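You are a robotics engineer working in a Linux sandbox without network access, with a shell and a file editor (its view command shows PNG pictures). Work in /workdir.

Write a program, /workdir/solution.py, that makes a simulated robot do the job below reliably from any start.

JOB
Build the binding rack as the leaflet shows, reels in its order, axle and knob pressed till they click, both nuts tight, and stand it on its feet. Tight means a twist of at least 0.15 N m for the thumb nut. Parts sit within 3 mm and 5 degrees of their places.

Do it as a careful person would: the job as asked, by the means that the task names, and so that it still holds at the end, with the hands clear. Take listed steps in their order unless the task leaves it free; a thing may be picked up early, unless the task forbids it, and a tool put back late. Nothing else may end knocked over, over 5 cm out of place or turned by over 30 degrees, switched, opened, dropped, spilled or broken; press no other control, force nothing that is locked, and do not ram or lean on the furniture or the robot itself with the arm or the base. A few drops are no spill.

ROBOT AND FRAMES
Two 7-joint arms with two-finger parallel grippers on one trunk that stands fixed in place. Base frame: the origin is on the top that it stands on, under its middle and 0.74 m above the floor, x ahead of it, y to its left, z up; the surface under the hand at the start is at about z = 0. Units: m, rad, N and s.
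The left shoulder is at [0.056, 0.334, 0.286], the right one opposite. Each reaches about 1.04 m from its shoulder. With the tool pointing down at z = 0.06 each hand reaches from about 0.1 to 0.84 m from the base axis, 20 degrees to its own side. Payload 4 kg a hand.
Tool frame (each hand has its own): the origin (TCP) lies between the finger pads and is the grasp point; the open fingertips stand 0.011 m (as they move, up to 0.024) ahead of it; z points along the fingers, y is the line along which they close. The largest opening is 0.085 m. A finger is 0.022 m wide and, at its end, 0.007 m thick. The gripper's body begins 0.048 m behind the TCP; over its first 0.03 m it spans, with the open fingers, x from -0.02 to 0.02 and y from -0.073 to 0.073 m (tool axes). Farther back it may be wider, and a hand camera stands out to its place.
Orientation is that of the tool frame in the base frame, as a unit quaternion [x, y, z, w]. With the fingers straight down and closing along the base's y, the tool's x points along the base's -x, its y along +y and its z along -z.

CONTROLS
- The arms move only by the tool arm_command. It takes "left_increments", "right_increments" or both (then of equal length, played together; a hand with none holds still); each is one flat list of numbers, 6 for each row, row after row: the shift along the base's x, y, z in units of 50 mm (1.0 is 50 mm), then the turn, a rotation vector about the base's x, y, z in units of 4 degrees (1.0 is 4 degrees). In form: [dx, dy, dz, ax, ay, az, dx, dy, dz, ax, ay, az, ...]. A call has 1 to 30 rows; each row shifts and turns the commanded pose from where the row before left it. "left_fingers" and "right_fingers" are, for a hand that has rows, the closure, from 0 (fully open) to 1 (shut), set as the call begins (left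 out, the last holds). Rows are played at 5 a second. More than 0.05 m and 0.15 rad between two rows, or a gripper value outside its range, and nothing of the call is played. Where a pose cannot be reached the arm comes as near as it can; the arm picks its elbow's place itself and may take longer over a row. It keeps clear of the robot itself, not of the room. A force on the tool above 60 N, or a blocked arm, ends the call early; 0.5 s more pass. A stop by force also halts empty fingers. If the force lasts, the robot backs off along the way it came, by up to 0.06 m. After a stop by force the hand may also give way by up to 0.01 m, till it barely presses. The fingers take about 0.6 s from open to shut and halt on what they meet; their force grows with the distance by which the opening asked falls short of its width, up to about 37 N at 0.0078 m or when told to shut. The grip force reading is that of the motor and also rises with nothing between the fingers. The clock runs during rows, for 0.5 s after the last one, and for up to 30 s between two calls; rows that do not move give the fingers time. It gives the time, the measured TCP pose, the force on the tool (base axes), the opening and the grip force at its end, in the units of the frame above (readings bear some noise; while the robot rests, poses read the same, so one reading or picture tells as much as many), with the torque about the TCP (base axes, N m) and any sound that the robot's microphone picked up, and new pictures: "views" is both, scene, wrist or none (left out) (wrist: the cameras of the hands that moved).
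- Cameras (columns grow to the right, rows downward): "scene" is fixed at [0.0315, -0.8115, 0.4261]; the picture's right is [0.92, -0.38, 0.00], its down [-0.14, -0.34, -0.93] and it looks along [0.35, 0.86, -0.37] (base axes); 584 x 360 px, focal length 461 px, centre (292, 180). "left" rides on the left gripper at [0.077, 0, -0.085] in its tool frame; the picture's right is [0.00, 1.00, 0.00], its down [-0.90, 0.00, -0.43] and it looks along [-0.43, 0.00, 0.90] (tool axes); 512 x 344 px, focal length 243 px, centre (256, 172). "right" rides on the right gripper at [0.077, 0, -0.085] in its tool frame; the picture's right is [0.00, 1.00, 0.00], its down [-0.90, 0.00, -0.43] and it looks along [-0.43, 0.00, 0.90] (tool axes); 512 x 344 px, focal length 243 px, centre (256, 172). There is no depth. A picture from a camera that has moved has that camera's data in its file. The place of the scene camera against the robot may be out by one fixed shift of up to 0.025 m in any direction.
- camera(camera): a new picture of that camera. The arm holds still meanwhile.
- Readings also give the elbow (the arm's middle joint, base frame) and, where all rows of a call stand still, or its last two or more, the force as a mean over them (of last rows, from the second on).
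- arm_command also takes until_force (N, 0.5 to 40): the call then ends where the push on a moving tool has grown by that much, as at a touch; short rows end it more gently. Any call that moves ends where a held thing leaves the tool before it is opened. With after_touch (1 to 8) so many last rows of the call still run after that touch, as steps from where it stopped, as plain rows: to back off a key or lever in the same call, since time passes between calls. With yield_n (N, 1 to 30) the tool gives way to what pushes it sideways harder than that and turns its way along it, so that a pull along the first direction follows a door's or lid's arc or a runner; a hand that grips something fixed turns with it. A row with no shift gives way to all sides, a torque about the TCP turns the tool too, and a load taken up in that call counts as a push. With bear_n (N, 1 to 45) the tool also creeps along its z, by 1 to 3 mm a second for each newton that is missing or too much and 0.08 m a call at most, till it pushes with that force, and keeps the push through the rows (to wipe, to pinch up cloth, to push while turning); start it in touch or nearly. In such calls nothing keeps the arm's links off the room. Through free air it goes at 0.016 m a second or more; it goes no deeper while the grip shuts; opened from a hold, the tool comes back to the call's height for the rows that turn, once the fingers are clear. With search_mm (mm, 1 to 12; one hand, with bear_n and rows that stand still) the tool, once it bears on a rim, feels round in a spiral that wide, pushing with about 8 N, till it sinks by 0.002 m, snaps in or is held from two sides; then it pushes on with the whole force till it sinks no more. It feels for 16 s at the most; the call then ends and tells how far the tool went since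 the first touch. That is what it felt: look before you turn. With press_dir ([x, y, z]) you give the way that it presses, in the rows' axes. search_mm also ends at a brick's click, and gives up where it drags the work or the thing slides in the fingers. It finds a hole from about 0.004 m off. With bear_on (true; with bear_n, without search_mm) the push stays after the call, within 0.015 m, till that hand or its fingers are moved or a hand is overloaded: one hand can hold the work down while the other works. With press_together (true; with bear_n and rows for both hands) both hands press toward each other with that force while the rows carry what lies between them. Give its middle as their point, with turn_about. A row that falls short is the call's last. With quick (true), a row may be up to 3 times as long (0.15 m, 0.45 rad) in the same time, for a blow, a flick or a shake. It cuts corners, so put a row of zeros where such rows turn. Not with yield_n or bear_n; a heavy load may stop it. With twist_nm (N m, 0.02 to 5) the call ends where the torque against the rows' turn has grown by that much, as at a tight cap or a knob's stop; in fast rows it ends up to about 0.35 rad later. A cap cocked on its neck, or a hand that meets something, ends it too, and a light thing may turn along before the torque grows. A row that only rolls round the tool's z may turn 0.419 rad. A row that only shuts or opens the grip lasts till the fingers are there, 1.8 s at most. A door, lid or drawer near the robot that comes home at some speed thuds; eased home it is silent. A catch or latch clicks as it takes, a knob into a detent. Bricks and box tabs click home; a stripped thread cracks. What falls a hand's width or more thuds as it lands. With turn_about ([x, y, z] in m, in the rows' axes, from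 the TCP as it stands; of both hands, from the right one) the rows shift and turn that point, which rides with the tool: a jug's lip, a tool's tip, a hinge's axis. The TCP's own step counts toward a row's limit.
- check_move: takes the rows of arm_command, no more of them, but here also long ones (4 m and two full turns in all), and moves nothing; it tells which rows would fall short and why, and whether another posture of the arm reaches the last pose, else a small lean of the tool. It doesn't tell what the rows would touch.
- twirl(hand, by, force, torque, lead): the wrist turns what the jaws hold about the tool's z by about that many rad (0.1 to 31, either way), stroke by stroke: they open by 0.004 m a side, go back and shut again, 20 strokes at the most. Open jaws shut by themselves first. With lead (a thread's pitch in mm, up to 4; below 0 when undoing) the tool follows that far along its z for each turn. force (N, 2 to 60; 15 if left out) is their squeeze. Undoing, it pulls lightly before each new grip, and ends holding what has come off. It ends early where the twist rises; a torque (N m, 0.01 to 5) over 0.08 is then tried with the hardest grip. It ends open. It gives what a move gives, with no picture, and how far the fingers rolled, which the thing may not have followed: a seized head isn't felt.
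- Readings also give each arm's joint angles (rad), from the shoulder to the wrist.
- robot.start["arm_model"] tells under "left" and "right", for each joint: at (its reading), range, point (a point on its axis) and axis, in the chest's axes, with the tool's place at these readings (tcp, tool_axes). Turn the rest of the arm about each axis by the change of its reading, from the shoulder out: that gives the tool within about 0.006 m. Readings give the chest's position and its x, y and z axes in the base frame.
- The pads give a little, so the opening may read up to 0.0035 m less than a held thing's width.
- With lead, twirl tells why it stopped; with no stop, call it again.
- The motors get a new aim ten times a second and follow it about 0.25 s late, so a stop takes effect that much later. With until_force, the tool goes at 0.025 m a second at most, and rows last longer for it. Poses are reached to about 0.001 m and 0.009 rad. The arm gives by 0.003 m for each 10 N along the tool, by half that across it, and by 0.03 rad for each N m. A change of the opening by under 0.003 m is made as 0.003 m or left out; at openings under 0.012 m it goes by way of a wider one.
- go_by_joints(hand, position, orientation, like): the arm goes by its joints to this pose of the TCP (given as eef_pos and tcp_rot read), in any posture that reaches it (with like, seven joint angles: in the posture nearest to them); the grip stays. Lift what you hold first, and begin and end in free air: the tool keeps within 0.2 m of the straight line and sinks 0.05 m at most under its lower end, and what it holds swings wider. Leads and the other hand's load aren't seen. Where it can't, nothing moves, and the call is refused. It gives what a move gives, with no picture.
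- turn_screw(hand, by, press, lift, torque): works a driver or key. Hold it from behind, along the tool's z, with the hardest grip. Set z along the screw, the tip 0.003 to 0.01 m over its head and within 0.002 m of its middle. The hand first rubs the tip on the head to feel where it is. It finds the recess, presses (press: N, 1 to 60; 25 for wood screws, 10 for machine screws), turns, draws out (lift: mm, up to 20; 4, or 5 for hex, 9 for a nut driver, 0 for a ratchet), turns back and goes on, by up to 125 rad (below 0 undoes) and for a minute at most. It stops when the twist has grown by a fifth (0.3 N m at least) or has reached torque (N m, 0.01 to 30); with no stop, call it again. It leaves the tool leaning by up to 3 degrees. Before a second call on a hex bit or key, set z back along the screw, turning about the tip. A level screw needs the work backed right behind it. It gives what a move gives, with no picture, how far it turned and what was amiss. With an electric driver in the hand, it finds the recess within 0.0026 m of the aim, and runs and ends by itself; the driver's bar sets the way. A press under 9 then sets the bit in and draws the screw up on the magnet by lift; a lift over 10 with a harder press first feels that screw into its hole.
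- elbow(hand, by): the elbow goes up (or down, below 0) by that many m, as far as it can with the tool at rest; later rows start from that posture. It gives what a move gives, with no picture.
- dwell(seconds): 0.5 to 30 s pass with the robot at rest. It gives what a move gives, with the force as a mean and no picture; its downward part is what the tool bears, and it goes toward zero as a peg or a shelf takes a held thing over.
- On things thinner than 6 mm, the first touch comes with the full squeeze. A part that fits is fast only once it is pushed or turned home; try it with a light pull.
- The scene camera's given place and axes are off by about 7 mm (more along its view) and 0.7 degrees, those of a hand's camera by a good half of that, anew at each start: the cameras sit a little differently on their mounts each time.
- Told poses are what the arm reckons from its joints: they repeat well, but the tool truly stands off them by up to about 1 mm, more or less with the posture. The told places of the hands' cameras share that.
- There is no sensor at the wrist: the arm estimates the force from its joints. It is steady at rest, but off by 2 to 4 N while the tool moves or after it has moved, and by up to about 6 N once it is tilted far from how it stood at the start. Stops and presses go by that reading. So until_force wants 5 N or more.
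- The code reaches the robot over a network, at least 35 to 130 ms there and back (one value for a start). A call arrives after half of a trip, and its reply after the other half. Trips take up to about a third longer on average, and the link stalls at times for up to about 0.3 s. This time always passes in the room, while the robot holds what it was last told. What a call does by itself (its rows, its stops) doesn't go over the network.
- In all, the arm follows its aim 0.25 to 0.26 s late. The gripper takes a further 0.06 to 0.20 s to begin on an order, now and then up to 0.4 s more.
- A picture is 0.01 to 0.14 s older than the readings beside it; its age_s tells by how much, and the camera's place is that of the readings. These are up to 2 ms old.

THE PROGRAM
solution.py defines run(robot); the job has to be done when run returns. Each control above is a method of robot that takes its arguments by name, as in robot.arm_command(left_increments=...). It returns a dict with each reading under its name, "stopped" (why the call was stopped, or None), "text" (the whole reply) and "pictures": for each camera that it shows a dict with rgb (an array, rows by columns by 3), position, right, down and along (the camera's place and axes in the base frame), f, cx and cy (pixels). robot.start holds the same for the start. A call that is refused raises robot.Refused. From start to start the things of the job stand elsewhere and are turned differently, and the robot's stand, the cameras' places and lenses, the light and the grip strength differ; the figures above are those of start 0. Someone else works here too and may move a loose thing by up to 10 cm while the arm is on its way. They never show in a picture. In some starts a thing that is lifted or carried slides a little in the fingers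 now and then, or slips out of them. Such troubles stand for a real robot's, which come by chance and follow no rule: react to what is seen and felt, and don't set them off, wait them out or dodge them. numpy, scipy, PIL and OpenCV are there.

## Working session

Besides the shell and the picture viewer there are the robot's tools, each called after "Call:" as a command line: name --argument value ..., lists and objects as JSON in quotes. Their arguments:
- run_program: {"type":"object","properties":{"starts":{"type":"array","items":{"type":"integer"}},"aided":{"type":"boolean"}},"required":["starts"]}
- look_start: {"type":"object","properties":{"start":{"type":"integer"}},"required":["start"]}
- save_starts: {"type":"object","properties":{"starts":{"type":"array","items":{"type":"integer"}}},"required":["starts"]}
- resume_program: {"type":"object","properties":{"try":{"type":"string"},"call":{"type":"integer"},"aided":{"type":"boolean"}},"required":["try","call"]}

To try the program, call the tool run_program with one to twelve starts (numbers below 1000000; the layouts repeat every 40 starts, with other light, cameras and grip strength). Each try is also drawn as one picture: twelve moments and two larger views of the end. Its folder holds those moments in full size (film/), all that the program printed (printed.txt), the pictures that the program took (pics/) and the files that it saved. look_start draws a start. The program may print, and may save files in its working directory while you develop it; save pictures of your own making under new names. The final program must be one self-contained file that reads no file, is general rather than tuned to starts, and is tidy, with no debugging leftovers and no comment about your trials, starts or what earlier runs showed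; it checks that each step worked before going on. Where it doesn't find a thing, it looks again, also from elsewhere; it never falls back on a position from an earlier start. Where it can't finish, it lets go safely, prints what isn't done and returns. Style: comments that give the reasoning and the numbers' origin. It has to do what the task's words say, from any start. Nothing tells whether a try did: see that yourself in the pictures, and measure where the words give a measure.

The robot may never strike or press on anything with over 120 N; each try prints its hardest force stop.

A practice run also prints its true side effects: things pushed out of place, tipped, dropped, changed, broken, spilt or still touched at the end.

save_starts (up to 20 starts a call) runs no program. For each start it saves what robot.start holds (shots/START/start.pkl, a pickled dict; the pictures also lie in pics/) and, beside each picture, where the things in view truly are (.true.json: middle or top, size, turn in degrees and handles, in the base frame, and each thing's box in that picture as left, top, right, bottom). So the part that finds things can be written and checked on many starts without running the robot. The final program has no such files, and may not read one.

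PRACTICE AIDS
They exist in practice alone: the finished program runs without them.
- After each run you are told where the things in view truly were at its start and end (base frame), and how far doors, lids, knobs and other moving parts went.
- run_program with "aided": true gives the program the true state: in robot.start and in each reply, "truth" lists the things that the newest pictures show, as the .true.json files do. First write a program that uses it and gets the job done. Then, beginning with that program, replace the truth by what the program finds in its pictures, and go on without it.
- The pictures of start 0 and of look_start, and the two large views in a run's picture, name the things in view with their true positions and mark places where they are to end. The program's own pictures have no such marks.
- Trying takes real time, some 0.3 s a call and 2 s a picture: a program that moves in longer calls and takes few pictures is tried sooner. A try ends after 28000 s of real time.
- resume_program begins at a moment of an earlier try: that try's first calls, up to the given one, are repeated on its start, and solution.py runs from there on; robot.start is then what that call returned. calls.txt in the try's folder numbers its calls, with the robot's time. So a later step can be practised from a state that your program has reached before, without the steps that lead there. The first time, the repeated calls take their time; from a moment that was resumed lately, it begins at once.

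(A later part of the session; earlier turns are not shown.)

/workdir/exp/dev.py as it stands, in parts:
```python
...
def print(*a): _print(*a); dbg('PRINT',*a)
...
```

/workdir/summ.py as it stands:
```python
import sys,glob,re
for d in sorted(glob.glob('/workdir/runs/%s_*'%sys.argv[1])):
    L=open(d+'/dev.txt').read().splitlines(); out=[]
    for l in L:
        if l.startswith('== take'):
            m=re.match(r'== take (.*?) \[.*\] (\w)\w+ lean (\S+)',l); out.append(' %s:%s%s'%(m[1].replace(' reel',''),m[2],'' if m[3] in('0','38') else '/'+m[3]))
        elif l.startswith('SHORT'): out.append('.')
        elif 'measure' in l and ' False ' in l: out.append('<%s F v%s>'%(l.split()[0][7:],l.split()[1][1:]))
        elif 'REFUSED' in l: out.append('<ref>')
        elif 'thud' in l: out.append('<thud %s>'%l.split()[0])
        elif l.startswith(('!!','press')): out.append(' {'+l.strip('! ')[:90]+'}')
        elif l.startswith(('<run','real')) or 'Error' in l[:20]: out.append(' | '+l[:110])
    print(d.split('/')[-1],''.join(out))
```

```bash
cd /workdir && python summ.py 025 && for d in runs/025_*; do echo $d; grep -h "PRINT" $d/dev.txt | cut -c1-140 | uniq -c | head -20; done
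```

```text
025_start1  axle:l spacer:l red:l spacer:l yellow:r spacer:r teal:r spacer:r purple:r purple:r spacer:l/18 sleeve:l sleeve:l sleeve:l sleeve:l cheek:l nut:l nut:l knob:r | real 5325 s, cpu 47 s
025_start10  axle:l spacer:r spacer:r red:r spacer:r yellow:r spacer:r teal:r knob:r knob:l knob:l knob:l knob:l knob:l knob:l knob:l knob:l knob:l knob:l knob:l knob:l knob:l knob:l knob:l knob:l knob:l knob:l knob:l knob:l knob:l knob:l knob:l knob:l knob:l knob:l knob:l knob:l knob:l knob:l knob:l knob:l knob:l knob:l knob:l knob:l knob:l knob:l knob:l | real 4916 s, cpu 2437 s
025_start11  axle:l spacer:r spacer:l red:r spacer:r yellow:r spacer:r teal:r spacer:r purple:r spacer:r sleeve:l sleeve:l sleeve:l sleeve:l cheek:l nut:l nut:l knob:r | real 6458 s, cpu 43 s
025_start12  axle:l spacer:l spacer:l red:r spacer:l yellow:l spacer:l teal:l spacer:r purple:l spacer:l sleeve:l sleeve:l sleeve:l sleeve:l cheek:l/25 nut:l nut:l knob:r | real 9276 s, cpu 76 s
025_start14  axle:l spacer:l red:l spacer:l yellow:l spacer:l teal:l spacer:l purple:r spacer:r sleeve:l sleeve:l sleeve:l sleeve:l cheek:l/25 nut:l nut:l knob:l | real 3994 s, cpu 44 s
025_start3  axle:l spacer:l spacer:l red:l red:l spacer:l yellow:l spacer:l teal:l spacer:l spacer:l purple:l spacer:l sleeve:l sleeve:l sleeve:l sleeve:l cheek:l/25 cheek:l/25 nut:l nut:l knob:l | real 6273 s, cpu 38 s
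025_start4  axle:l spacer:l red:l spacer:l yellow:l spacer:l teal:l spacer:l<thud 250> spacer:r purple:l<thud 303> purple:l | real 777 s, cpu 36 s
025_start5  axle:l spacer:r red:r spacer:r yellow:r spacer:r teal:r spacer:r purple:r spacer:r sleeve:l sleeve:l sleeve:l sleeve:l sleeve:l cheek:r/25 nut:l nut:r knob:l | real 4747 s, cpu 48 s
025_start6  axle:l spacer:l red:l spacer:l yellow:l spacer:l teal:l spacer:l purple:l spacer:l sleeve:l sleeve:l sleeve:l sleeve:l cheek:l/25 nut:l nut:l knob:l | real 5915 s, cpu 35 s
025_start7  axle:l spacer:r red:r spacer:l yellow:l spacer:l teal:l/-60 spacer:l purple:r spacer:r sleeve:l sleeve:l sleeve:l sleeve:l cheek:l/25 nut:l nut:l knob:l | real 7925 s, cpu 68 s
025_start8  axle:l spacer:l red:l spacer:l yellow:l spacer:l teal:l teal:l spacer:l purple:l spacer:l sleeve:l sleeve:l sleeve:l sleeve:l cheek:l/25 nut:l nut:l<ref><ref><ref> knob:l | real 6036 s, cpu 37 s
025_start9  axle:l spacer:l red:l spacer:l yellow:r spacer:r teal:r spacer:r purple:l spacer:r sleeve:l sleeve:l sleeve:l sleeve:l cheek:l nut:l nut:l knob:r | real 5152 s, cpu 43 s
runs/025_start1
      1 PRINT Mishap: the purple reel is no longer where it was
      1 PRINT The rack is built and stands on its feet.
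runs/025_start10
      1 PRINT Mishap: the fingers did not close on the spacer
      8 PRINT Mishap: the spacer cannot be taken as its seat requires
      1 PRINT Stopped: that did not get better with more tries. Not done: spacer, reel, spacer, sleeve, sleeve, sleeve, sleeve, cheek, nut, nut, kno
runs/025_start11
      1 PRINT Mishap: the fingers did not close on the spacer
      1 PRINT The rack is built and stands on its feet.
runs/025_start12
      1 PRINT Mishap: the fingers did not close on the spacer
      2 PRINT Mishap: the nut sticks before it is down
      1 PRINT The rack is built and stands on its feet.
runs/025_start14
      1 PRINT The rack is built and stands on its feet.
runs/025_start3
      1 PRINT Mishap: the spacer is no longer where it was
      1 PRINT Mishap: the red reel slipped out of the left hand
      1 PRINT Mishap: the spacer slipped out of the left hand
      1 PRINT Mishap: the cheek slipped out of the left hand
      1 PRINT The rack is built and stands on its feet.
runs/025_start4
      1 PRINT Mishap: the spacer slipped out of the left hand
      1 PRINT Mishap: the purple reel slipped out of the left hand
      8 PRINT Mishap: the right arm found no way back
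      1 PRINT Stopped: that did not get better with more tries. Not done: spacer, sleeve, sleeve, sleeve, sleeve, cheek, nut, nut, knob, standing th
runs/025_start5
      2 PRINT Mishap: the sleeve does not go onto its place
      1 PRINT Mishap: the frame is no longer where it was
      1 PRINT The rack is built and stands on its feet.
runs/025_start6
      1 PRINT The rack is built and stands on its feet.
runs/025_start7
      5 PRINT Mishap: the frame is no longer where it was
      1 PRINT Mishap: the nut sticks before it is down
      1 PRINT The rack is built and stands on its feet.
runs/025_start8
      1 PRINT Mishap: the teal reel is no longer where it was
      1 PRINT Mishap: the nut sticks before it is down
      1 PRINT The rack is built and stands on its feet.
runs/025_start9
      1 PRINT Mishap: the spacer does not go onto its place
      1 PRINT The rack is built and stands on its feet.
```

```bash
cd /workdir && cat tmp/tq.py; grep -n "TQ" runs/026_start2/dev.txt | cut -c1-260 | sed -n 8,60p
```

```text
import re,sys
for s in sys.argv[1:]:
    print('=== start',s)
    cur=None;out=''
    for l in open('/workdir/runs/026_start%s/dev.txt'%s):
        if l.startswith('TQ'):
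            m=re.match(r'TQ (\w+) ([\d.]+)?.*? tz \[([-\d.]+),.*helper tz \[([-\d.]+),.*nut (\[.*\]) frame \[(.*?)\] heard (.*)',l)
            k,t,tz,h,nut,fr,heard=m.groups()
            if k=='rest': continue
            if k!=cur: out+='\n  %s %s: '%(k,t); cur=k
            out+='%s'%tz+('(%s)'%re.findall(r'[-\d.]+',nut)[0] if len(nut)>3 else '')+(heard if len(heard)>2 else '')+('!' if 'True' in l else '')+' '
        elif l.startswith(('TW','VARIANT','PRINT','real')): out+='\n'+l.strip()[:170]; cur=None
    print(out)
283:TQ fast 3.585 False yaw 2.349 tz [0.09, None] helper tz [-0.33, None] F None Fh None g 39.6 nut [] frame [-93.0] heard []
291:TQ fast 4.302 False yaw 2.349 tz [0.32, None] helper tz [-0.26, None] F None Fh None g 38.3 nut [] frame [-93.0] heard []
298:TQ fast 5.017 False yaw 2.356 tz [0.16, None] helper tz [-0.26, None] F None Fh None g 38.8 nut [] frame [-93.0] heard []
304:TQ fast 5.734 False yaw 2.353 tz [0.32, None] helper tz [-0.3, None] F None Fh None g 38.9 nut [] frame [-94.0] heard []
310:TQ gripped 5.734 yaw 0.574 tz [0.19, None, None] helper tz [-0.39, None, None] F None Fh None g 39.1 nut [] frame [-92.0] heard []
312:TQ step 5.758 yaw 0.421 tz [0.26, None, None] helper tz [-0.37, None, None] F None Fh None g 38.9 nut [] frame [-93.0] heard []
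314:TQ step 5.782 yaw 0.273 tz [0.34, None, None] helper tz [-0.34, None, None] F None Fh None g 38.8 nut [] frame [-93.0] heard []
316:TQ step 5.805 yaw 0.126 tz [0.23, None, None] helper tz [-0.3, None, None] F None Fh None g 39.1 nut [] frame [-93.0] heard []
318:TQ step 5.829 yaw -0.022 tz [0.32, None, None] helper tz [-0.22, None, None] F None Fh None g 39.2 nut [] frame [-94.0] heard []
320:TQ step 5.853 yaw -0.174 tz [0.2, None, None] helper tz [-0.21, None, None] F None Fh None g 39.0 nut [] frame [-94.0] heard []
322:TQ step 5.877 yaw -0.325 tz [0.22, None, None] helper tz [-0.2, None, None] F None Fh None g 38.7 nut [] frame [-94.0] heard []
324:TQ step 5.901 yaw -0.468 tz [0.08, None, None] helper tz [-0.2, None, None] F None Fh None g 38.7 nut [] frame [-93.0] heard []
326:TQ step 5.925 yaw -0.618 tz [0.28, None, None] helper tz [-0.18, None, None] F None Fh None g 38.9 nut [] frame [-93.0] heard []
328:TQ step 5.949 yaw -0.767 tz [0.07, None, None] helper tz [-0.16, None, None] F None Fh None g 38.8 nut [] frame [-93.0] heard []
330:TQ step 5.973 yaw -0.923 tz [0.32, None, None] helper tz [-0.17, None, None] F None Fh None g 38.6 nut [] frame [-93.0] heard []
332:TQ step 5.996 yaw -1.071 tz [0.32, None, None] helper tz [-0.19, None, None] F None Fh None g 39.4 nut [] frame [-92.0] heard []
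334:TQ step 6.020 yaw -1.218 tz [0.32, None, None] helper tz [-0.19, None, None] F None Fh None g 38.8 nut [] frame [-92.0] heard []
336:TQ step 6.044 yaw -1.361 tz [0.3, None, None] helper tz [-0.18, None, None] F None Fh None g 38.9 nut [] frame [-92.0] heard []
338:TQ step 6.068 yaw -1.513 tz [0.41, None, None] helper tz [-0.19, None, None] F None Fh None g 38.8 nut [] frame [-92.0] heard []
340:TQ step 6.092 yaw -1.657 tz [0.59, None, None] helper tz [-0.15, None, None] F None Fh None g 38.6 nut [] frame [-91.0] heard []
342:TQ step 6.116 yaw -1.812 tz [0.65, None, None] helper tz [-0.32, None, None] F None Fh None g 38.5 nut [] frame [-92.0] heard []
344:TQ step 6.140 yaw -1.950 tz [0.76, None, None] helper tz [-0.25, None, None] F None Fh None g 39.1 nut [] frame [-92.0] heard []
346:TQ step 6.164 yaw -2.099 tz [0.82, None, None] helper tz [-0.25, None, None] F None Fh None g 39.2 nut [] frame [-93.0] heard []
348:TQ step 6.187 yaw -2.255 tz [0.81, None, None] helper tz [-0.11, None, None] F None Fh None g 39.0 nut [] frame [-93.0] heard []
350:TQ step 6.211 yaw -2.410 tz [0.66, None, None] helper tz [0.06, None, None] F None Fh None g 39.2 nut [] frame [-92.0] heard []
352:TQ step 6.235 yaw -2.568 tz [0.33, None, None] helper tz [-0.1, None, None] F None Fh None g 38.8 nut [] frame [-88.0] heard []
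354:TQ step 6.259 yaw -2.708 tz [0.59, None, None] helper tz [-0.09, None, None] F None Fh None g 38.9 nut [] frame [-87.0] heard []
356:TQ step 6.283 yaw -2.879 tz [0.14, None, None] helper tz [-0.28, None, None] F None Fh None g 31.8 nut [] frame [-77.0] heard []
358:TQ opened yaw -2.879 tz [0.14, None, None] helper tz [-0.27, None, None] F None Fh None g 0.0 nut [] frame [-77.0] heard []
464:TQ twirled 2.108 yaw -0.836 tz [-0.03, None] helper tz [0.88, None] F None Fh None g 0.1 nut [] frame [-76.0] heard []
467:TQ twirled 3.914 yaw -2.757 tz [-0.1, None] helper tz [0.79, None] F None Fh None g 0.1 nut [] frame [-79.0] heard []
```

```bash
cd /workdir && grep -n -B14 -A6 "REFUSED" runs/025_start8/dev.txt | cut -c1-240 | head -80; grep -c REFUSED runs/026_*/dev.txt
```

```text
648-  697 t1168 r4458 go_by l   [0.2299 0.1645 0.315 ] F [-1.3  2.3 -2. ] w 0.0403 dq 0.04 
649-  698 t1172 r4460 go_by l   [-0.027   0.2122  0.2241] F [-1.6 -0.8  1.3] w 0.0403 dq 0.02 
650-  699 t1173 r4461 go_by l   [-0.0136  0.2078  0.1588] F [-1.1 -1.   0.1] w 0.0403 dq 0.01 
651-== take nut [ 0.0237  0.2182 -0.    ] left lean 38 side -165 cost 1.23
652-    measure v701 nut True 29/1.00 29/1.00 29/1.00 moved [ 0.5  0.9 -0. ] turn [-0.  0. -0.] est-true [ 0.2  0.1 -0.5] tilt 0
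653-  702 t1176 r4463 arm_c l 7  [0.0165 0.2178 0.0735] F [-1.6  0.5  0.8] w 0.0403  
654-    measure v704 nut True 29/0.86 29/0.86 29/0.86 moved [ 0.1  0.2 -0. ] turn [-0.  0. -0.] est-true [ 0.3  0.3 -0.5] tilt 0
655-  705 t1179 r4465 arm_c l 4  [0.0162 0.2169 0.0405] F [-1.1  0.3  0.5] w 0.0403  
656-  706 t1180 r4467 arm_c l 5 {'until_force': 10.0} [0.0164 0.2172 0.0295] F [-1.1 -0.7  2. ] w 0.0403  
657-  707 t1182 r4467 arm_c l 3  [0.0166 0.2171 0.0288] F [-0.2  0.1  0.4] w 0.0403  
658-  709 t1184 r4469 arm_c l 1 {'left_fingers': 1.0} [0.0166 0.2171 0.0287] F [0.1 0.2 0.6] w 0.0239  
659-  710 t1185 r4471 arm_c l 6  [0.0161 0.2172 0.0745] F [-1.7  1.4 -0.2] w 0.0239  
660-  711 t1187 r4473 arm_c l 7  [-0.0134  0.2079  0.1585] F [-1.3  1.3 -2. ] w 0.0239  
661-## ckpt 711 lower 16
662:712 REFUSED go_by_joints it found no way there; nothing moved
663:713 REFUSED go_by_joints it found no way there; nothing moved
664:714 REFUSED go_by_joints it found no way there; nothing moved
665-  715 t1192 r4479 go_by l   [0.2519 0.1311 0.2805] F [-1.2  0.2 -0.4] w 0.0239 dq 0.02 
666-    measure_hold v717 nut None 17/0.88 17/0.88 17/0.88 17/0.88 17/0.88 17/0.88 moved [0.4 0.  0.8] turn [ 0.  -0.2 -0. ] est-true [ 0.1  0.8 -0.3] tilt 0
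667-    measure v717 frame True 249/0.76 249/0.74 249/0.75 moved [ 0.5 -0.2  0. ] turn [-0.  -0.  -1.1] est-true [0.1 0.2 0.5] tilt 0 dyaw 0.4
668-  718 t1194 r4484 arm_c l 6  [0.3235 0.1432 0.2554] F [-2.   0.2 -0.4] w 0.0239  
669-  719 t1196 r4485 arm_c l 3  [0.3243 0.1429 0.2479] F [-1.9 -0.9  1.4] w 0.0239  
670-  721 t1198 r4496 arm_c l 8 {'until_force': 7.0} [0.3244 0.1425 0.2367] F [-1.5  1.7  3.3] w 0.0239  ["stopped in row 5 (left hand): the force on the tool changed by as much as was asked; the commanded pose now lies on the row's line, a
runs/026_start0/dev.txt:0
runs/026_start1/dev.txt:0
runs/026_start11/dev.txt:0
runs/026_start12/dev.txt:0
runs/026_start14/dev.txt:0
runs/026_start2/dev.txt:0
runs/026_start3/dev.txt:0
runs/026_start5/dev.txt:0
runs/026_start6/dev.txt:0
runs/026_start7/dev.txt:0
runs/026_start8/dev.txt:24
runs/026_start9/dev.txt:0
```

```bash
cd /workdir && cat > tmp/tq2.py <<'E'
import re,sys,glob
for d in sorted(glob.glob('/workdir/runs/026_*')):
    w=None; out=''
    for l in open(d+'/dev.txt'):
        m=re.search(r' w ([\d.]+)',l)
        if m and 'arm_c' in l: w=float(m[1])*1000
        if l.startswith('TQ gripped'): out+='\n'+d[-8:]+' '+l.split()[2]+' g'+re.search(r' g ([\d.]+)',l)[1]+': '
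        if l.startswith(('TQ step','TQ gripped')):
            out+='%.1f/%s '%(w,re.search(r'tz \[([-\d.]+)',l)[1])
    print(out,end='')
E
python tmp/tq2.py; grep -h "TQ step" runs/026_start*/dev.txt | grep -v "nut \[\]" | cut -c1-230 | head -40
```

```text
6_start1 6.065 g37.6: 25.5/0.04 25.5/0.23 25.5/0.27 25.5/0.3 25.5/0.32 25.9/0.3 25.9/0.27 25.9/0.23 25.5/0.12 25.5/0.08 25.2/-0.06 24.4/-0.29 24.1/0.14 24.1/0.33 24.1/0.33 
6_start1 5.733 g37.2: 24.8/-0.11 24.1/-0.07 24.1/-0.06 24.1/-0.03 24.1/-0.11 24.1/0.1 24.1/-0.03 24.1/-0.01 24.1/0.05 24.1/0.17 24.1/-0.06 24.1/0.01 24.1/0.13 24.1/0.16 24.1/0.32 24.1/0.42 24.4/0.65 24.8/0.76 25.5/0.41 25.9/0.23 25.5/0.09 24.4/-0.06 24.4/0.58 25.5/0.3 25.9/0.27 25.5/-0.04 24.8/0.19 24.1/0.5 24.8/0.72 25.5/0.54 
_start11 6.095 g39.8: 25.2/0.03 25.2/0.31 25.2/0.41 25.2/0.46 25.5/0.38 25.5/0.38 25.9/0.43 25.9/0.2 25.9/0.22 25.5/0.25 25.5/0.06 25.2/-0.01 24.8/-0.04 24.4/0.09 24.1/0.11 
_start11 5.736 g40.4: 25.9/-0.3 25.9/-0.31 25.9/-0.23 25.9/-0.26 25.9/-0.16 25.9/-0.11 25.9/-0.23 25.9/-0.39 25.9/-0.22 25.9/-0.25 25.9/-0.21 25.9/-0.15 25.9/-0.18 25.9/0.01 25.9/-0.07 25.2/-0.23 24.1/-0.26 24.1/0.05 24.1/0.15 24.4/0.38 24.8/0.12 25.5/0.1 25.9/-0.04 25.5/-0.19 24.4/-0.26 24.4/0.34 25.5/0.36 25.9/-0.09 25.5/0.09 24.8/-0.06 
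_start12 5.841 g45.9: 25.6/0.23 25.6/0.41 25.6/0.55 25.6/0.39 26.0/0.61 26.0/0.47 26.0/0.34 25.6/0.17 25.6/0.29 25.2/0.18 24.8/0.02 24.4/0.27 24.0/0.26 24.0/0.54 24.4/0.62 
_start12 5.734 g45.8: 25.6/0.13 25.6/-0.01 25.6/-0.03 25.6/0.0 25.6/-0.03 25.6/0.06 25.6/0.11 25.6/0.07 25.6/-0.06 25.6/0.11 25.6/-0.05 25.6/0.04 25.6/-0.01 25.6/0.05 25.6/0.09 25.6/0.23 25.6/0.4 26.0/0.43 25.6/0.19 25.2/-0.01 24.0/0.35 24.4/0.58 24.4/0.68 25.6/0.47 26.0/0.36 25.6/0.19 24.8/-0.25 24.0/0.42 25.2/0.54 25.6/0.47 
_start14 5.736 g41.9: 24.4/-0.16 24.4/-0.12 24.0/-0.13 24.0/-0.16 24.0/-0.28 24.0/-0.21 24.0/-0.12 24.0/0.0 24.0/-0.13 24.0/-0.07 24.0/-0.02 24.0/-0.02 24.0/-0.12 24.0/0.04 24.0/0.17 24.0/0.37 24.0/0.42 24.4/0.47 25.2/0.52 25.6/0.23 26.0/0.1 
_start14 3.753 g42.1: 25.2/-0.01 25.2/0.04 25.2/-0.05 25.2/-0.11 24.8/-0.27 24.8/-0.11 24.8/-0.17 24.8/-0.21 24.8/-0.21 24.8/-0.25 24.8/-0.11 24.0/0.01 24.0/0.1 24.0/-0.01 24.0/-0.04 
6_start2 5.734 g39.1: 23.9/0.19 23.9/0.26 23.9/0.34 23.9/0.23 23.9/0.32 23.9/0.2 23.9/0.22 23.9/0.08 23.9/0.28 23.9/0.07 23.9/0.32 23.9/0.32 23.9/0.32 23.9/0.3 23.9/0.41 23.9/0.59 24.4/0.65 24.4/0.76 24.7/0.82 25.5/0.81 26.0/0.66 24.4/0.33 23.9/0.59 0.0/0.14 
6_start3 6.078 g50.8: 24.8/-0.06 24.8/0.17 24.8/0.31 24.8/0.31 24.8/0.36 24.8/0.53 25.2/0.55 25.2/0.52 25.7/0.4 26.0/0.3 26.0/0.19 26.0/0.16 25.7/0.08 25.7/-0.01 25.2/-0.2 
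6_start3 5.731 g50.4: 24.0/-0.05 24.0/-0.02 24.0/0.05 24.0/0.19 24.0/0.15 24.0/0.11 24.0/0.33 24.0/0.37 24.0/0.58 24.5/0.67 24.8/0.65 25.7/0.5 26.0/0.36 25.7/0.14 24.5/-0.11 24.5/0.73 25.7/0.68 26.0/0.54 25.7/0.2 24.8/-0.1 24.0/0.54 25.2/0.66 26.0/0.63 26.0/0.28 25.2/0.07 24.0/0.35 24.8/0.56 25.7/0.47 26.0/0.39 25.2/-0.07 
6_start5 5.731 g49.4: 25.7/-0.09 25.7/0.03 25.7/-0.08 25.7/0.06 25.7/-0.05 25.7/0.05 25.4/-0.03 25.4/0.02 25.4/-0.05 25.4/0.01 25.4/0.0 25.4/0.06 25.4/0.01 25.4/0.09 25.4/0.29 25.4/0.14 25.7/0.47 26.1/0.34 25.7/0.04 24.6/-0.22 24.6/0.44 24.6/0.55 25.0/0.49 25.7/0.31 26.1/0.12 25.7/-0.01 25.0/-0.25 24.6/0.44 25.4/0.49 25.7/0.31 
6_start5 4.183 g48.8: 24.2/0.16 24.2/0.17 24.2/0.22 24.2/0.21 24.2/0.2 24.2/0.23 24.2/0.22 24.2/0.12 24.2/0.11 24.2/0.0 24.2/0.03 24.2/0.14 24.2/0.19 24.2/0.18 24.2/0.13 
6_start6 5.738 g46.7: 25.2/0.11 24.1/0.2 24.1/0.2 24.1/0.23 24.1/0.21 24.1/0.29 24.1/0.21 24.1/0.19 24.1/0.14 24.1/0.22 24.1/0.14 24.1/0.26 24.1/0.4 24.1/0.35 24.1/0.43 24.1/0.53 24.4/0.71 24.4/0.67 24.4/0.55 24.4/0.36 24.4/0.46 24.4/0.49 24.4/0.38 24.4/0.51 24.4/0.55 24.4/0.5 24.8/0.48 24.8/0.67 24.8/0.65 25.2/0.61 
6_start7 6.052 g47.7: 26.0/0.23 25.6/0.39 25.6/0.24 25.2/0.06 24.4/-0.07 24.0/0.22 24.0/0.45 24.0/0.39 24.0/0.36 24.0/0.43 24.0/0.43 24.0/0.53 24.4/0.77 24.4/0.61 24.4/0.68 
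6_start7 5.732 g47.8: 25.6/-0.11 25.6/-0.15 25.6/0.03 25.6/-0.05 25.6/-0.19 25.6/-0.01 25.6/0.02 25.6/0.15 25.6/0.2 26.0/0.28 26.0/0.15 25.2/0.06 24.0/0.17 24.4/0.47 24.4/0.56 24.8/0.5 25.6/0.37 26.0/0.15 25.2/0.16 24.4/0.06 24.8/0.7 25.6/0.41 26.0/0.21 25.6/0.03 24.8/-0.07 24.0/0.32 25.2/0.57 25.6/0.34 25.6/-0.07 24.4/-0.04 
6_start8 5.732 g37.4: 25.7/0.23 25.7/0.18 25.7/0.14 25.7/0.18 25.7/0.2 25.7/0.13 25.7/0.32 25.7/0.31 25.7/0.23 25.7/0.2 25.7/0.26 25.7/0.33 25.7/0.3 25.7/0.41 26.0/0.49 26.0/0.25 24.8/0.18 23.9/0.55 24.5/0.6 24.5/0.67 25.7/0.65 26.0/0.48 26.0/0.25 25.1/0.1 23.9/0.49 24.8/0.68 25.7/0.61 25.7/0.06 0.0/0.19 
6_start9 6.018 g50.8: 26.0/-0.1 25.6/0.04 25.2/-0.05 24.8/-0.21 24.4/-0.06 24.0/0.17 24.0/0.13 24.0/0.26 24.0/0.15 24.0/0.43 24.4/0.23 24.4/0.45 24.4/0.43 24.4/0.47 24.4/0.48 
6_start9 5.733 g50.8: 25.6/0.05 25.6/0.03 25.6/0.13 25.6/0.04 25.6/0.03 25.6/0.09 25.6/0.04 25.6/0.07 25.6/0.22 25.6/0.28 25.6/0.36 25.6/0.42 26.0/0.2 25.6/0.02 24.4/-0.18 24.4/0.65 24.4/0.65 25.2/0.57 25.6/0.51 26.0/0.22 25.2/-0.01 24.0/-0.13 24.4/0.56 25.2/0.58 25.6/0.31 0.0/0.04 TQ step 5.851 yaw 0.495 tz [0.41, None, None] helper tz [0.06, None, None] F None Fh None g 46.0 nut [(-70.0, 0.211)] frame [-94.0] heard []
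TQ step 5.860 yaw 0.436 tz [0.55, None, None] helper tz [0.04, None, None] F None Fh None g 45.8 nut [(-73.0, 0.211)] frame [-95.0] heard []
TQ step 5.870 yaw 0.376 tz [0.39, None, None] helper tz [0.06, None, None] F None Fh None g 46.1 nut [(-76.0, 0.211)] frame [-96.0] heard []
TQ step 5.879 yaw 0.317 tz [0.61, None, None] helper tz [0.01, None, None] F None Fh None g 46.0 nut [(-76.0, 0.211)] frame [-96.0] heard []
TQ step 5.889 yaw 0.253 tz [0.47, None, None] helper tz [0.12, None, None] F None Fh None g 45.5 nut [(-77.0, 0.211)] frame [-97.0] heard []
TQ step 5.898 yaw 0.192 tz [0.34, None, None] helper tz [0.19, None, None] F None Fh None g 46.0 nut [(-77.0, 0.211)] frame [-97.0] heard []
TQ step 5.908 yaw 0.134 tz [0.17, None, None] helper tz [0.15, None, None] F None Fh None g 46.0 nut [(-77.0, 0.211)] frame [-97.0] heard []
TQ step 5.918 yaw 0.072 tz [0.29, None, None] helper tz [0.15, None, None] F None Fh None g 46.1 nut [(-77.0, 0.211)] frame [-97.0] heard []
TQ step 5.927 yaw 0.004 tz [0.18, None, None] helper tz [0.12, None, None] F None Fh None g 46.1 nut [(-77.0, 0.211)] frame [-96.0] heard []
TQ step 5.937 yaw -0.058 tz [0.02, None, None] helper tz [0.14, None, None] F None Fh None g 46.5 nut [(-75.0, 0.211)] frame [-95.0] heard []
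TQ step 5.946 yaw -0.112 tz [0.27, None, None] helper tz [0.06, None, None] F None Fh None g 46.0 nut [(-76.0, 0.211)] frame [-96.0] heard []
TQ step 5.956 yaw -0.166 tz [0.26, None, None] helper tz [0.08, None, None] F None Fh None g 46.1 nut [(-77.0, 0.211)] frame [-97.0] heard []
TQ step 5.965 yaw -0.222 tz [0.54, None, None] helper tz [0.11, None, None] F None Fh None g 45.7 nut [(-79.0, 0.211)] frame [-98.0] heard []
TQ step 5.975 yaw -0.281 tz [0.62, None, None] helper tz [0.1, None, None] F None Fh None g 45.6 nut [(-81.0, 0.211)] frame [-99.0] heard []
TQ step 5.786 yaw 1.514 tz [0.2, None, None] helper tz [-0.07, None, None] F None Fh None g 46.9 nut [(-161.0, 0.21)] frame [33.0] heard []
TQ step 5.881 yaw 0.920 tz [0.21, None, None] helper tz [-0.12, None, None] F None Fh None g 46.7 nut [(165.0, 0.209)] frame [33.0] heard []
TQ step 5.929 yaw 0.614 tz [0.14, None, None] helper tz [-0.07, None, None] F None Fh None g 46.7 nut [(147.0, 0.21)] frame [32.0] heard []
TQ step 6.049 yaw -0.122 tz [0.35, None, None] helper tz [-0.23, None, None] F None Fh None g 46.9 nut [(106.0, 0.21)] frame [30.0] heard []
TQ step 6.072 yaw -0.275 tz [0.43, None, None] helper tz [-0.26, None, None] F None Fh None g 46.9 nut [(97.0, 0.21)] frame [29.0] heard []
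TQ step 6.096 yaw -0.423 tz [0.53, None, None] helper tz [-0.25, None, None] F None Fh None g 47.7 nut [(90.0, 0.21)] frame [27.0] heard []
TQ step 6.120 yaw -0.568 tz [0.71, None, None] helper tz [-0.33, None, None] F None Fh None g 47.0 nut [(82.0, 0.21)] frame [25.0] heard []
TQ step 6.144 yaw -0.715 tz [0.67, None, None] helper tz [-0.39, None, None] F None Fh None g 46.4 nut [(75.0, 0.21)] frame [22.0] heard []
TQ step 6.168 yaw -0.867 tz [0.55, None, None] helper tz [-0.26, None, None] F None Fh None g 47.0 nut [(65.0, 0.211)] frame [20.0] heard []
TQ step 6.192 yaw -1.024 tz [0.36, None, None] helper tz [-0.12, None, None] F None Fh None g 47.3 nut [(56.0, 0.211)] frame [17.0] heard []
TQ step 6.216 yaw -1.172 tz [0.46, None, None] helper tz [-0.08, None, None] F None Fh None g 46.9 nut [(48.0, 0.211)] frame [14.0] heard []
TQ step 6.240 yaw -1.327 tz [0.49, None, None] helper tz [-0.02, None, None] F None Fh None g 46.9 nut [(38.0, 0.211)] frame [14.0] heard []
TQ step 6.263 yaw -1.475 tz [0.38, None, None] helper tz [0.1, None, None] F None Fh None g 46.8 nut [(30.0, 0.211)] frame [14.0] heard []
TQ step 6.287 yaw -1.619 tz [0.51, None, None] helper tz [0.06, None, None] F None Fh None g 47.3 nut [(21.0, 0.21)] frame [14.0] heard []
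TQ step 6.311 yaw -1.770 tz [0.55, None, None] helper tz [0.13, None, None] F None Fh None g 46.5 nut [(12.0, 0.21)] frame [15.0] heard []
TQ step 6.335 yaw -1.920 tz [0.5, None, None] helper tz [0.03, None, None] F None Fh None g 46.8 nut [(4.0, 0.21)] frame [16.0] heard []
TQ step 6.359 yaw -2.071 tz [0.48, None, None] helper tz [0.1, None, None] F None Fh None g 47.1 nut [(-5.0, 0.21)] frame [16.0] heard []
TQ step 6.383 yaw -2.221 tz [0.67, None, None] helper tz [0.11, None, None] F None Fh None g 46.9 nut [(-13.0, 0.21)] frame [16.0] heard []
TQ step 6.407 yaw -2.370 tz [0.65, None, None] helper tz [0.13, None, None] F None Fh None g 46.6 nut [(-22.0, 0.21)] frame [17.0] heard []
TQ step 6.431 yaw -2.521 tz [0.61, None, None] helper tz [0.15, None, None] F None Fh None g 46.7 nut [(-31.0, 0.21)] frame [17.0] heard []
TQ step 5.756 yaw 2.935 tz [0.18, None, None] helper tz [0.01, None, None] F None Fh None g 36.7 nut [(-155.0, 0.209)] frame [25.0] heard []
TQ step 5.780 yaw 2.788 tz [0.14, None, None] helper tz [0.03, None, None] F None Fh None g 36.4 nut [(-163.0, 0.209)] frame [24.0] heard []
TQ step 5.804 yaw 2.642 tz [0.18, None, None] helper tz [-0.09, None, None] F None Fh None g 36.7 nut [(-171.0, 0.209)] frame [24.0] heard []
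TQ step 5.828 yaw 2.488 tz [0.2, None, None] helper tz [-0.09, None, None] F None Fh None g 36.6 nut [(180.0, 0.209)] frame [23.0] heard []
TQ step 5.852 yaw 2.338 tz [0.13, None, None] helper tz [-0.06, None, None] F None Fh None g 37.1 nut [(171.0, 0.209)] frame [23.0] heard []
TQ step 5.875 yaw 2.195 tz [0.32, None, None] helper tz [-0.06, None, None] F None Fh None g 36.6 nut [(163.0, 0.21)] frame [23.0] heard []
```

```bash
cd /workdir && for d in runs/017_* runs/025_* runs/026_*; do grep -n -B3 -A0 "slipped out" $d/dev.txt | cut -c1-170 | sed "s|^|${d#runs/} |" ; grep -n "find ->" $d/dev.txt | cut -c1-150 | uniq | head -6 | sed "s|^|${d#runs/} |"; done | head -120
```

```text
017_start3 169-    self.check_hold(hand)
017_start3 170-    ~~~~~~~~~~~~~~~^^^^^^
017_start3 171-  File "solution.py", line 888, in check_hold
017_start3 172:    raise Slipped(f'the {thing.name} slipped out of the {hand} hand')
017_start3 173:<run_path>.Slipped: the yellow reel slipped out of the left hand
017_start4 75-    self.check_hold(hand)
017_start4 76-    ~~~~~~~~~~~~~~~^^^^^^
017_start4 77-  File "solution.py", line 888, in check_hold
017_start4 78:    raise Slipped(f'the {thing.name} slipped out of the {hand} hand')
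017_start4 79:<run_path>.Slipped: the spacer slipped out of the left hand
025_start1 253:    find -> [ 0.1261 -0.0987  0.    ]  None est-true [0.1 0.3 0. ] tilt 0 cpu 0
025_start10 95:    find -> [ 0.3454 -0.1851 -0.    ]  None est-true [ 0.4  0.9 -0. ] tilt 0 cpu 1
025_start11 68:    find -> [ 0.3585 -0.1508 -0.    ]  None est-true [-0.5 -0.8 -0. ] tilt 0 cpu 1
025_start12 67:    find -> [0.1558 0.0726 0.    ]  None est-true [-0.2  0.6  0. ] tilt 0 cpu 1
025_start3 101-  118 t197 r183 arm_c l 1 {'left_fingers': 1.0} [ 0.1219 -0.0635  0.0278] F [1.  0.6 1.4] w 0.0556  
025_start3 102-  119 t199 r185 arm_c l 6  [ 0.122  -0.0632  0.0725] F [ 1.4  0.1 -1. ] w 0.0556  
025_start3 103-  120 t200 r187 arm_c l 7  [ 0.1428 -0.0628  0.1274] F [-0.6 -0.3  1.3] w 0.0  ['stopped in row 4 (left hand): the held thing left the tool; the commanded pose is now
025_start3 104:PRINT Mishap: the red reel slipped out of the left hand
025_start3 --
025_start3 270-  291 t467 r482 arm_c l 3  [ 0.1653 -0.2506  0.0279] F [-1.   1.  -0.1] w 0.0376  
025_start3 271-  293 t469 r484 arm_c l 1 {'left_fingers': 1.0} [ 0.1653 -0.2506  0.028 ] F [-1.   1.   0.1] w 0.0219  
025_start3 272-  294 t470 r486 arm_c l 6  [ 0.1653 -0.2509  0.0709] F [ 0.4  0.8 -1.4] w 0.0  ['stopped in row 6 (left hand): the held thing left the tool; the commanded pose is now
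025_start3 273:PRINT Mishap: the spacer slipped out of the left hand
025_start3 --
025_start3 521-  535 t843 r1342 arm_c l 1 {'left_fingers': 1.0} [0.2671 0.3801 0.0285] F [0.3 1.3 0.5] w 0.036  
025_start3 522-  536 t845 r1344 arm_c l 6  [0.2665 0.3799 0.0734] F [-0.2 -0.1 -0.3] w 0.036  
025_start3 523-  537 t846 r1345 arm_c l 7  [0.2792 0.3801 0.1248] F [-0.1  1.1 -1. ] w 0.0  ['stopped in row 4 (left hand): the held thing left the tool; the commanded pose is now t
025_start3 524:PRINT Mishap: the cheek slipped out of the left hand
025_start3 61:    find -> [0.5017 0.1938 0.    ]  None est-true [0.7 0.8 0. ] tilt 0 cpu 0
025_start3 117:    find -> [ 0.1414 -0.0553  0.    ]  None est-true [ 0.4 -0.3  0. ] tilt 0 cpu 0
025_start3 285:    find -> [ 0.162  -0.2507  0.0115] fallen None est-true [-0.1  0.4  0.5] tilt 90 cpu 0
025_start3 535:    find -> [ 0.2377  0.3091 -0.    ]  None est-true [ 0.4  0.1 -0. ] tilt 0 dyaw 0.3 cpu 1
025_start4 229-## ckpt 248 lower 7
025_start4 230-  249 t418 r497 go_by l   [0.3951 0.0885 0.2725] F [ 1.6 -1.1  2.1] w 0.0224 dq 0.00 
025_start4 231-  250 t419 r499 go_by l   [0.422  0.154  0.2762] F [ 1.8 -1.7 -2.4] w 0.0 dq 0.20 ['heard: thud', 'stopped (left hand): the held thing left the tool; the commanded po
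025_start4 232:PRINT Mishap: the spacer slipped out of the left hand
025_start4 --
025_start4 281-  301 t497 r584 arm_c l 1 {'left_fingers': 1.0} [ 0.3207 -0.1344  0.0274] F [ 2.6  0.3 -0.2] w 0.0553  
025_start4 282-  302 t499 r586 arm_c l 6  [ 0.3206 -0.134   0.0729] F [ 2.  -2.4 -1.7] w 0.0553  
025_start4 283-  303 t500 r588 arm_c l 7  [ 0.3413 -0.1119  0.1558] F [ 1.4 -0.8 -1.5] w 0.0104  ['heard: thud', 'stopped in row 7 (left hand): the held thing left the tool; the com
025_start4 284:PRINT Mishap: the purple reel slipped out of the left hand
025_start4 241:    find -> [0.5028 0.2141 0.0115] fallen None est-true [0.6 0.4 0.5] tilt 90 cpu 0
025_start4 298:    find -> [ 0.3193 -0.1744  0.    ]  None est-true [ 0.3 -1.4  0. ] tilt 0 cpu 0
025_start5 774:    find -> [ 0.2894 -0.1005  0.    ]  None est-true [-0.3  0.3  0.5] tilt 0 dyaw 0.3 cpu 4
025_start7 684:    find -> [ 0.3093  0.1061 -0.    ]  None est-true [-0.7  0.5  0.5] tilt 0 dyaw 0.3 cpu 2
025_start7 699:    find -> [ 0.309   0.1058 -0.    ]  None est-true [-1.   0.5  0.5] tilt 0 dyaw -0.1 cpu 2
025_start7 714:    find -> [ 0.3091  0.1059 -0.    ]  None est-true [-0.9  0.6  0.5] tilt 0 dyaw -0.2 cpu 2
025_start7 729:    find -> [ 0.3092  0.1058 -0.    ]  None est-true [-0.8  0.5  0.5] tilt 0 dyaw -0.2 cpu 2
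025_start7 744:    find -> [ 0.309   0.1059 -0.    ]  None est-true [-1.   0.6  0.5] tilt 0 dyaw -0.2 cpu 2
025_start8 198:    find -> [ 0.1673 -0.2492  0.    ]  None est-true [ 1.3 -0.2  0. ] tilt 0 cpu 0
026_start0 305:    find -> [ 0.4084  0.0205 -0.    ]  None  cpu 2
026_start0 370:    find -> [ 0.272   0.0352 -0.    ]  None est-true [0.7 0.2 0.5] tilt 0 dyaw -0.2 cpu 2
026_start0 461:    find -> [ 0.4203 -0.1735 -0.    ]  None  cpu 2
026_start12 422:    find -> [0.429  0.1699 0.    ]  None est-true [-0.5 -1.   0.5] tilt 0 dyaw 0.0 cpu 1
026_start2 427:    find -> [ 0.3917  0.1113 -0.    ]  None est-true [-1.   1.1  0.5] tilt 0 dyaw -0.4 cpu 2
026_start2 498:    find -> [ 0.4838  0.1492 -0.    ]  None  cpu 2
026_start3 520:    find -> [0.3806 0.1897 0.    ]  None est-true [ 0.4 -0.   0.5] tilt 0 dyaw 0.7 cpu 2
026_start5 445:    find -> [ 0.2735 -0.1026  0.    ]  None est-true [ 0.3 -0.3  0.5] tilt 0 dyaw 0.1 cpu 2
026_start6 458:    find -> [0.2359 0.3506 0.    ]  None est-true [-0.2 -0.6  0.5] tilt 0 dyaw 0.2 cpu 2
026_start6 527:    find -> [ 0.3853  0.173  -0.    ]  None  cpu 2
026_start7 36-  51 t122 r121 arm_c l 6  [0.225  0.1095 0.2807] F [-1.6 -0.9  2.2] w 0.0188  
026_start7 37-    feel_in -> True [0.2174 0.1055 0.1942] cpu 0
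026_start7 38-  52 t124 r124 arm_c l 30 {'until_force': 7.0} [0.2249 0.1092 0.2447] F [-0.1  1.   1.7] w 0.0  ['stopped in row 8 (left hand): the held thing left the tool; the comma
026_start7 39:PRINT Mishap: the sleeve slipped out of the left hand
026_start7 51:    find -> [0.2162 0.1062 0.014 ]  frame est-true [-0.8  1.2 -0.5] tilt 0 cpu 0
026_start8 66-  79 t164 r176 arm_c l 2  [0.3362 0.1495 0.307 ] F [-1.3  3.3 -1.3] w 0.0183  
026_start8 67-  81 t172 r185 arm_c l 30 {'until_force': 7.0} [0.3359 0.1495 0.1591] F [ 0.   2.4 -0.2] w 0.0183  
026_start8 68-  82 t173 r188 arm_c l 15 {'until_force': 7.0} [0.3362 0.1496 0.147 ] F [-0.5  2.1  0.5] w 0.0056  ["stopped in row 5 (left hand): the force on the tool changed by as 
026_start8 69:PRINT Mishap: the sleeve slipped out of the left hand
026_start8 --
026_start8 191-PRINT Mishap: the frame is no longer where it was
026_start8 192-== find frame [0.2515 0.1871 0.    ] 2
026_start8 193-  207 t387 r436 go_by l   [0.2602 0.4841 0.4317] F [ 0.4 -0.7 -0.1] w 0.0 dq 0.13 ['heard: thud', 'stopped (left hand): the held thing left the tool; the commanded po
026_start8 194:PRINT Mishap: the nut slipped out of the left hand
026_start8 --
026_start8 216-  236 t430 r471 arm_c l 3  [0.2566 0.5073 0.0284] F [-0.1 -2.   0.3] w 0.04  
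026_start8 217-  238 t432 r472 arm_c l 1 {'left_fingers': 1.0} [0.2566 0.5073 0.0284] F [-0.2 -1.6  0.3] w 0.026  
026_start8 218-  239 t434 r474 arm_c l 6  [0.2567 0.5068 0.0735] F [ 0.1 -2.3 -2.1] w 0.0  ['stopped in row 6 (left hand): the held thing left the tool; the commanded pose is now th
026_start8 219:PRINT Mishap: the nut slipped out of the left hand
026_start8 81:    find -> [0.3304 0.1448 0.014 ]  frame est-true [-1.6 -0.2 -0.5] tilt 0 cpu 0
026_start8 183:    find -> [0.2515 0.1871 0.    ]  None est-true [ 0.7 -0.2  0.5] tilt 0 dyaw 0.4 cpu 1
026_start8 200:    find -> [ 0.2509  0.1872 -0.    ]  None est-true [ 0.  -0.2  0.5] tilt 0 dyaw 0.2 cpu 1
026_start8 206:    find -> [0.2497 0.5107 0.    ]  None  cpu 0
026_start8 227:    find -> [ 0.2352  0.4951 -0.    ]  None  cpu 0
```

```bash
cd /workdir && cat tmp/v.py tools.py && sed -n 228,262p runs/025_start4/dev.txt | cut -c1-200
```

```text
import sys
from tools import *
# v.py RUN cols scale n1 n2 ... : tiles dumped views by call number (or negative index)
run,cols,k=sys.argv[1],int(sys.argv[2]),float(sys.argv[3])
D=dumps('runs/%s/views.pkl'%run)
ims=[];L=[]
for a in sys.argv[4:]:
    n=int(a); r=D[n] if n<0 else next(r for r in D if r['n']==n)
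    ims.append(cv2.resize(r['picture']['rgb'],None,fx=k,fy=k,interpolation=cv2.INTER_CUBIC)); L.append(r['n'])
save('a',tile(ims,cols,L))
import pickle, json, numpy as np, cv2, glob, os
def load(s): return pickle.load(open(f'/workdir/shots/{s}/start.pkl','rb'))
def truth(s): return json.load(open(f'/workdir/shots/{s}/pics/000_scene.true.json'))['things']
def save(name, rgb, k=1):
    if k!=1: rgb=cv2.resize(rgb,None,fx=k,fy=k,interpolation=cv2.INTER_CUBIC)
    cv2.imwrite('/workdir/tmp/'+name+'.png', rgb[...,::-1] if rgb.ndim==3 else rgb)
def tile(ims, cols, labels=None):
    h=max(i.shape[0] for i in ims); w=max(i.shape[1] for i in ims)
    rows=(len(ims)+cols-1)//cols
    out=np.zeros((rows*h,cols*w,3),np.uint8)
    for n,i in enumerate(ims):
        if i.ndim==2: i=np.dstack([i]*3)
        i=i.copy()
        if labels: cv2.putText(i,str(labels[n]),(4,18),0,0.6,(255,255,0),2)
        out[n//cols*h:n//cols*h+i.shape[0], n%cols*w:n%cols*w+i.shape[1]]=i
    return out
def ray(p,u,v): return p['along']+p['right']*(u-p['cx'])/p['f']+p['down']*(v-p['cy'])/p['f']
def onz(p,u,v,z): r=ray(p,u,v); return p['position']+r*(z-p['position'][2])/r[2]
def proj(p,X):
    d=np.asarray(X)-p['position']; z=d@p['along']
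    return np.stack([p['cx']+p['f']*(d@p['right'])/z,p['cy']+p['f']*(d@p['down'])/z],-1)
def plane(p,o,a,b,w,h,res,grid=0.01):
    U,V=np.meshgrid(np.arange(-w/2,w/2,res),np.arange(h/2,-h/2,-res))
    X=np.asarray(o)+U[...,None]*np.asarray(a)+V[...,None]*np.asarray(b)
    uv=proj(p,X).astype(np.float32)
    im=cv2.remap(p['rgb'],uv[...,0],uv[...,1],cv2.INTER_CUBIC)
    if grid:
        ov=im.copy()
        for k in range(-30,31):
            c=(0,255,0) if k==0 else (0,255,255)
            x=int(round((k*grid+w/2)/res)); y=int(round((k*grid+h/2)/res))
            cv2.line(ov,(x,0),(x,im.shape[0]),c,1); cv2.line(ov,(0,y),(im.shape[1],y),c,1)
        im=cv2.addWeighted(im,0.75,ov,0.25,0)
    return im
def dumps(path):
    out=[]
    with open(path,'rb') as f:
        while True:
            try: out.append(pickle.load(f))
            except EOFError: return out
  248 t415 r493 arm_c l 7  [ 0.1524 -0.1402  0.158 ] F [ 1.9 -2.1  0.8] w 0.0224  
## ckpt 248 lower 7
  249 t418 r497 go_by l   [0.3951 0.0885 0.2725] F [ 1.6 -1.1  2.1] w 0.0224 dq 0.00 
  250 t419 r499 go_by l   [0.422  0.154  0.2762] F [ 1.8 -1.7 -2.4] w 0.0 dq 0.20 ['heard: thud', 'stopped (left hand): the held thing left the tool; the commanded pose is now the measured one']
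PRINT Mishap: the spacer slipped out of the left hand
== find spacer [0.4153 0.1481 0.2481] 0
  251 t421 r500 arm_c l 1 {'left_fingers': 0.0} [0.4214 0.1519 0.2756] F [ 1.9 -0.2 -0.7] w 0.0852  
  252 t423 r502 go_by l   [0.4847 0.1482 0.2416] F [ 0.3 -0.8 -0.3] w 0.0852 dq 0.01 
    OFF v254 spacer ring [0.498, 0.211, 0.011] tilt 90 nearest spacer [-115.  -33.   11.]  lost
  255 t427 r505 go_by l   [0.4501 0.088  0.2417] F [-1.   0.9 -1.4] w 0.0852 dq 0.02 
    OFF v257 spacer ring [0.498, 0.211, 0.011] tilt 90 nearest spacer [-115.  -33.   11.]  lost
  258 t431 r508 go_by l   [0.3806 0.0876 0.2415] F [ 0.7  1.6 -1.8] w 0.0852 dq 0.00 
    OFF v260 spacer ring [0.498, 0.211, 0.011] tilt 90 nearest spacer [-115.  -33.   11.]  lost
    find -> [0.5028 0.2141 0.0115] fallen None est-true [0.6 0.4 0.5] tilt 90 cpu 0
## ckpt 260 step 7
  261 t436 r512 go_by l   [0.4017 0.354  0.3535] F [-0.8 -0.5 -2.3] w 0.0852 dq 0.10 
  262 t439 r514 go_by l   [0.2367 0.5063 0.45  ] F [-1.4 -1.  -0.5] w 0.0852 dq 0.09 
  263 t440 r515 arm_c r 1 {'right_fingers': 0.56} [ 0.237  -0.5071  0.4502] F [0.8 3.  1.5] w 0.0368  
  264 t443 r517 go_by r   [ 0.3691 -0.3381  0.1574] F [-1.7  3.1  0.7] w 0.0368 dq 0.01 
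== take spacer [ 0.3305 -0.3386  0.    ] right lean 38 side 0 cost 0.19
    measure v266 spacer True 25/1.00 25/1.00 25/1.00 moved [-0.3 -0.4  0. ] turn [ 0. -0. -0.] est-true [-0.9  0.1  0. ] tilt 0
  267 t446 r520 arm_c r 7  [ 0.3378 -0.3385  0.0732] F [-1.4  4.1  4. ] w 0.0368  
    measure v269 spacer True 25/1.00 25/1.00 25/1.00 moved [-0.2 -0.3  0. ] turn [-0. -0. -0.] est-true [-1.1 -0.2  0. ] tilt 0
  270 t448 r521 arm_c r 4  [ 0.3384 -0.3394  0.0386] F [-2.8  2.9  3.6] w 0.0368  
  271 t450 r522 arm_c r 5 {'until_force': 10.0} [ 0.3385 -0.3395  0.0285] F [-3.8  3.5  1.5] w 0.0368  
  272 t451 r523 arm_c r 3  [ 0.3382 -0.3397  0.0273] F [-0.3  2.7  0.8] w 0.0368  
  274 t452 r525 arm_c r 1 {'right_fingers': 1.0} [ 0.3382 -0.3397  0.0275] F [-0.3  2.6  1. ] w 0.0241  
  275 t454 r527 arm_c r 6  [ 0.3384 -0.3395  0.073 ] F [-1.9  3.7 -0.4] w 0.0241  
  276 t456 r530 arm_c r 7  [ 0.369  -0.3381  0.158 ] F [-1.7  2.5  1. ] w 0.0241  
## ckpt 276 lower 7
  277 t461 r535 go_by r   [0.4415 0.1215 0.2793] F [-0.9  1.   0.1] w 0.0241 dq 0.02 
    measure_hold v279 spacer None 19/0.95 19/0.95 19/0.95 19/0.95 19/0.79 19/0.79 moved [-0.1  0.1  0.3] turn [0.1 0.1 0. ] est-true [-0.2 -0.6  0. ] tilt 0
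    measure v279 frame True 139/0.81 139/0.81 139/0.82 moved [ 0.8 -0.4 -0. ] turn [ 0.   0.  -0.9] est-true [ 1.  -0.9  0.5] tilt 0 dyaw 0.1
  280 t463 r539 arm_c r 6  [0.3898 0.1714 0.2542] F [-0.5  1.1  3. ] w 0.0241  
  281 t464 r540 arm_c r 3  [0.3894 0.171  0.2469] F [1.4 3.  2.3] w 0.0241  
```

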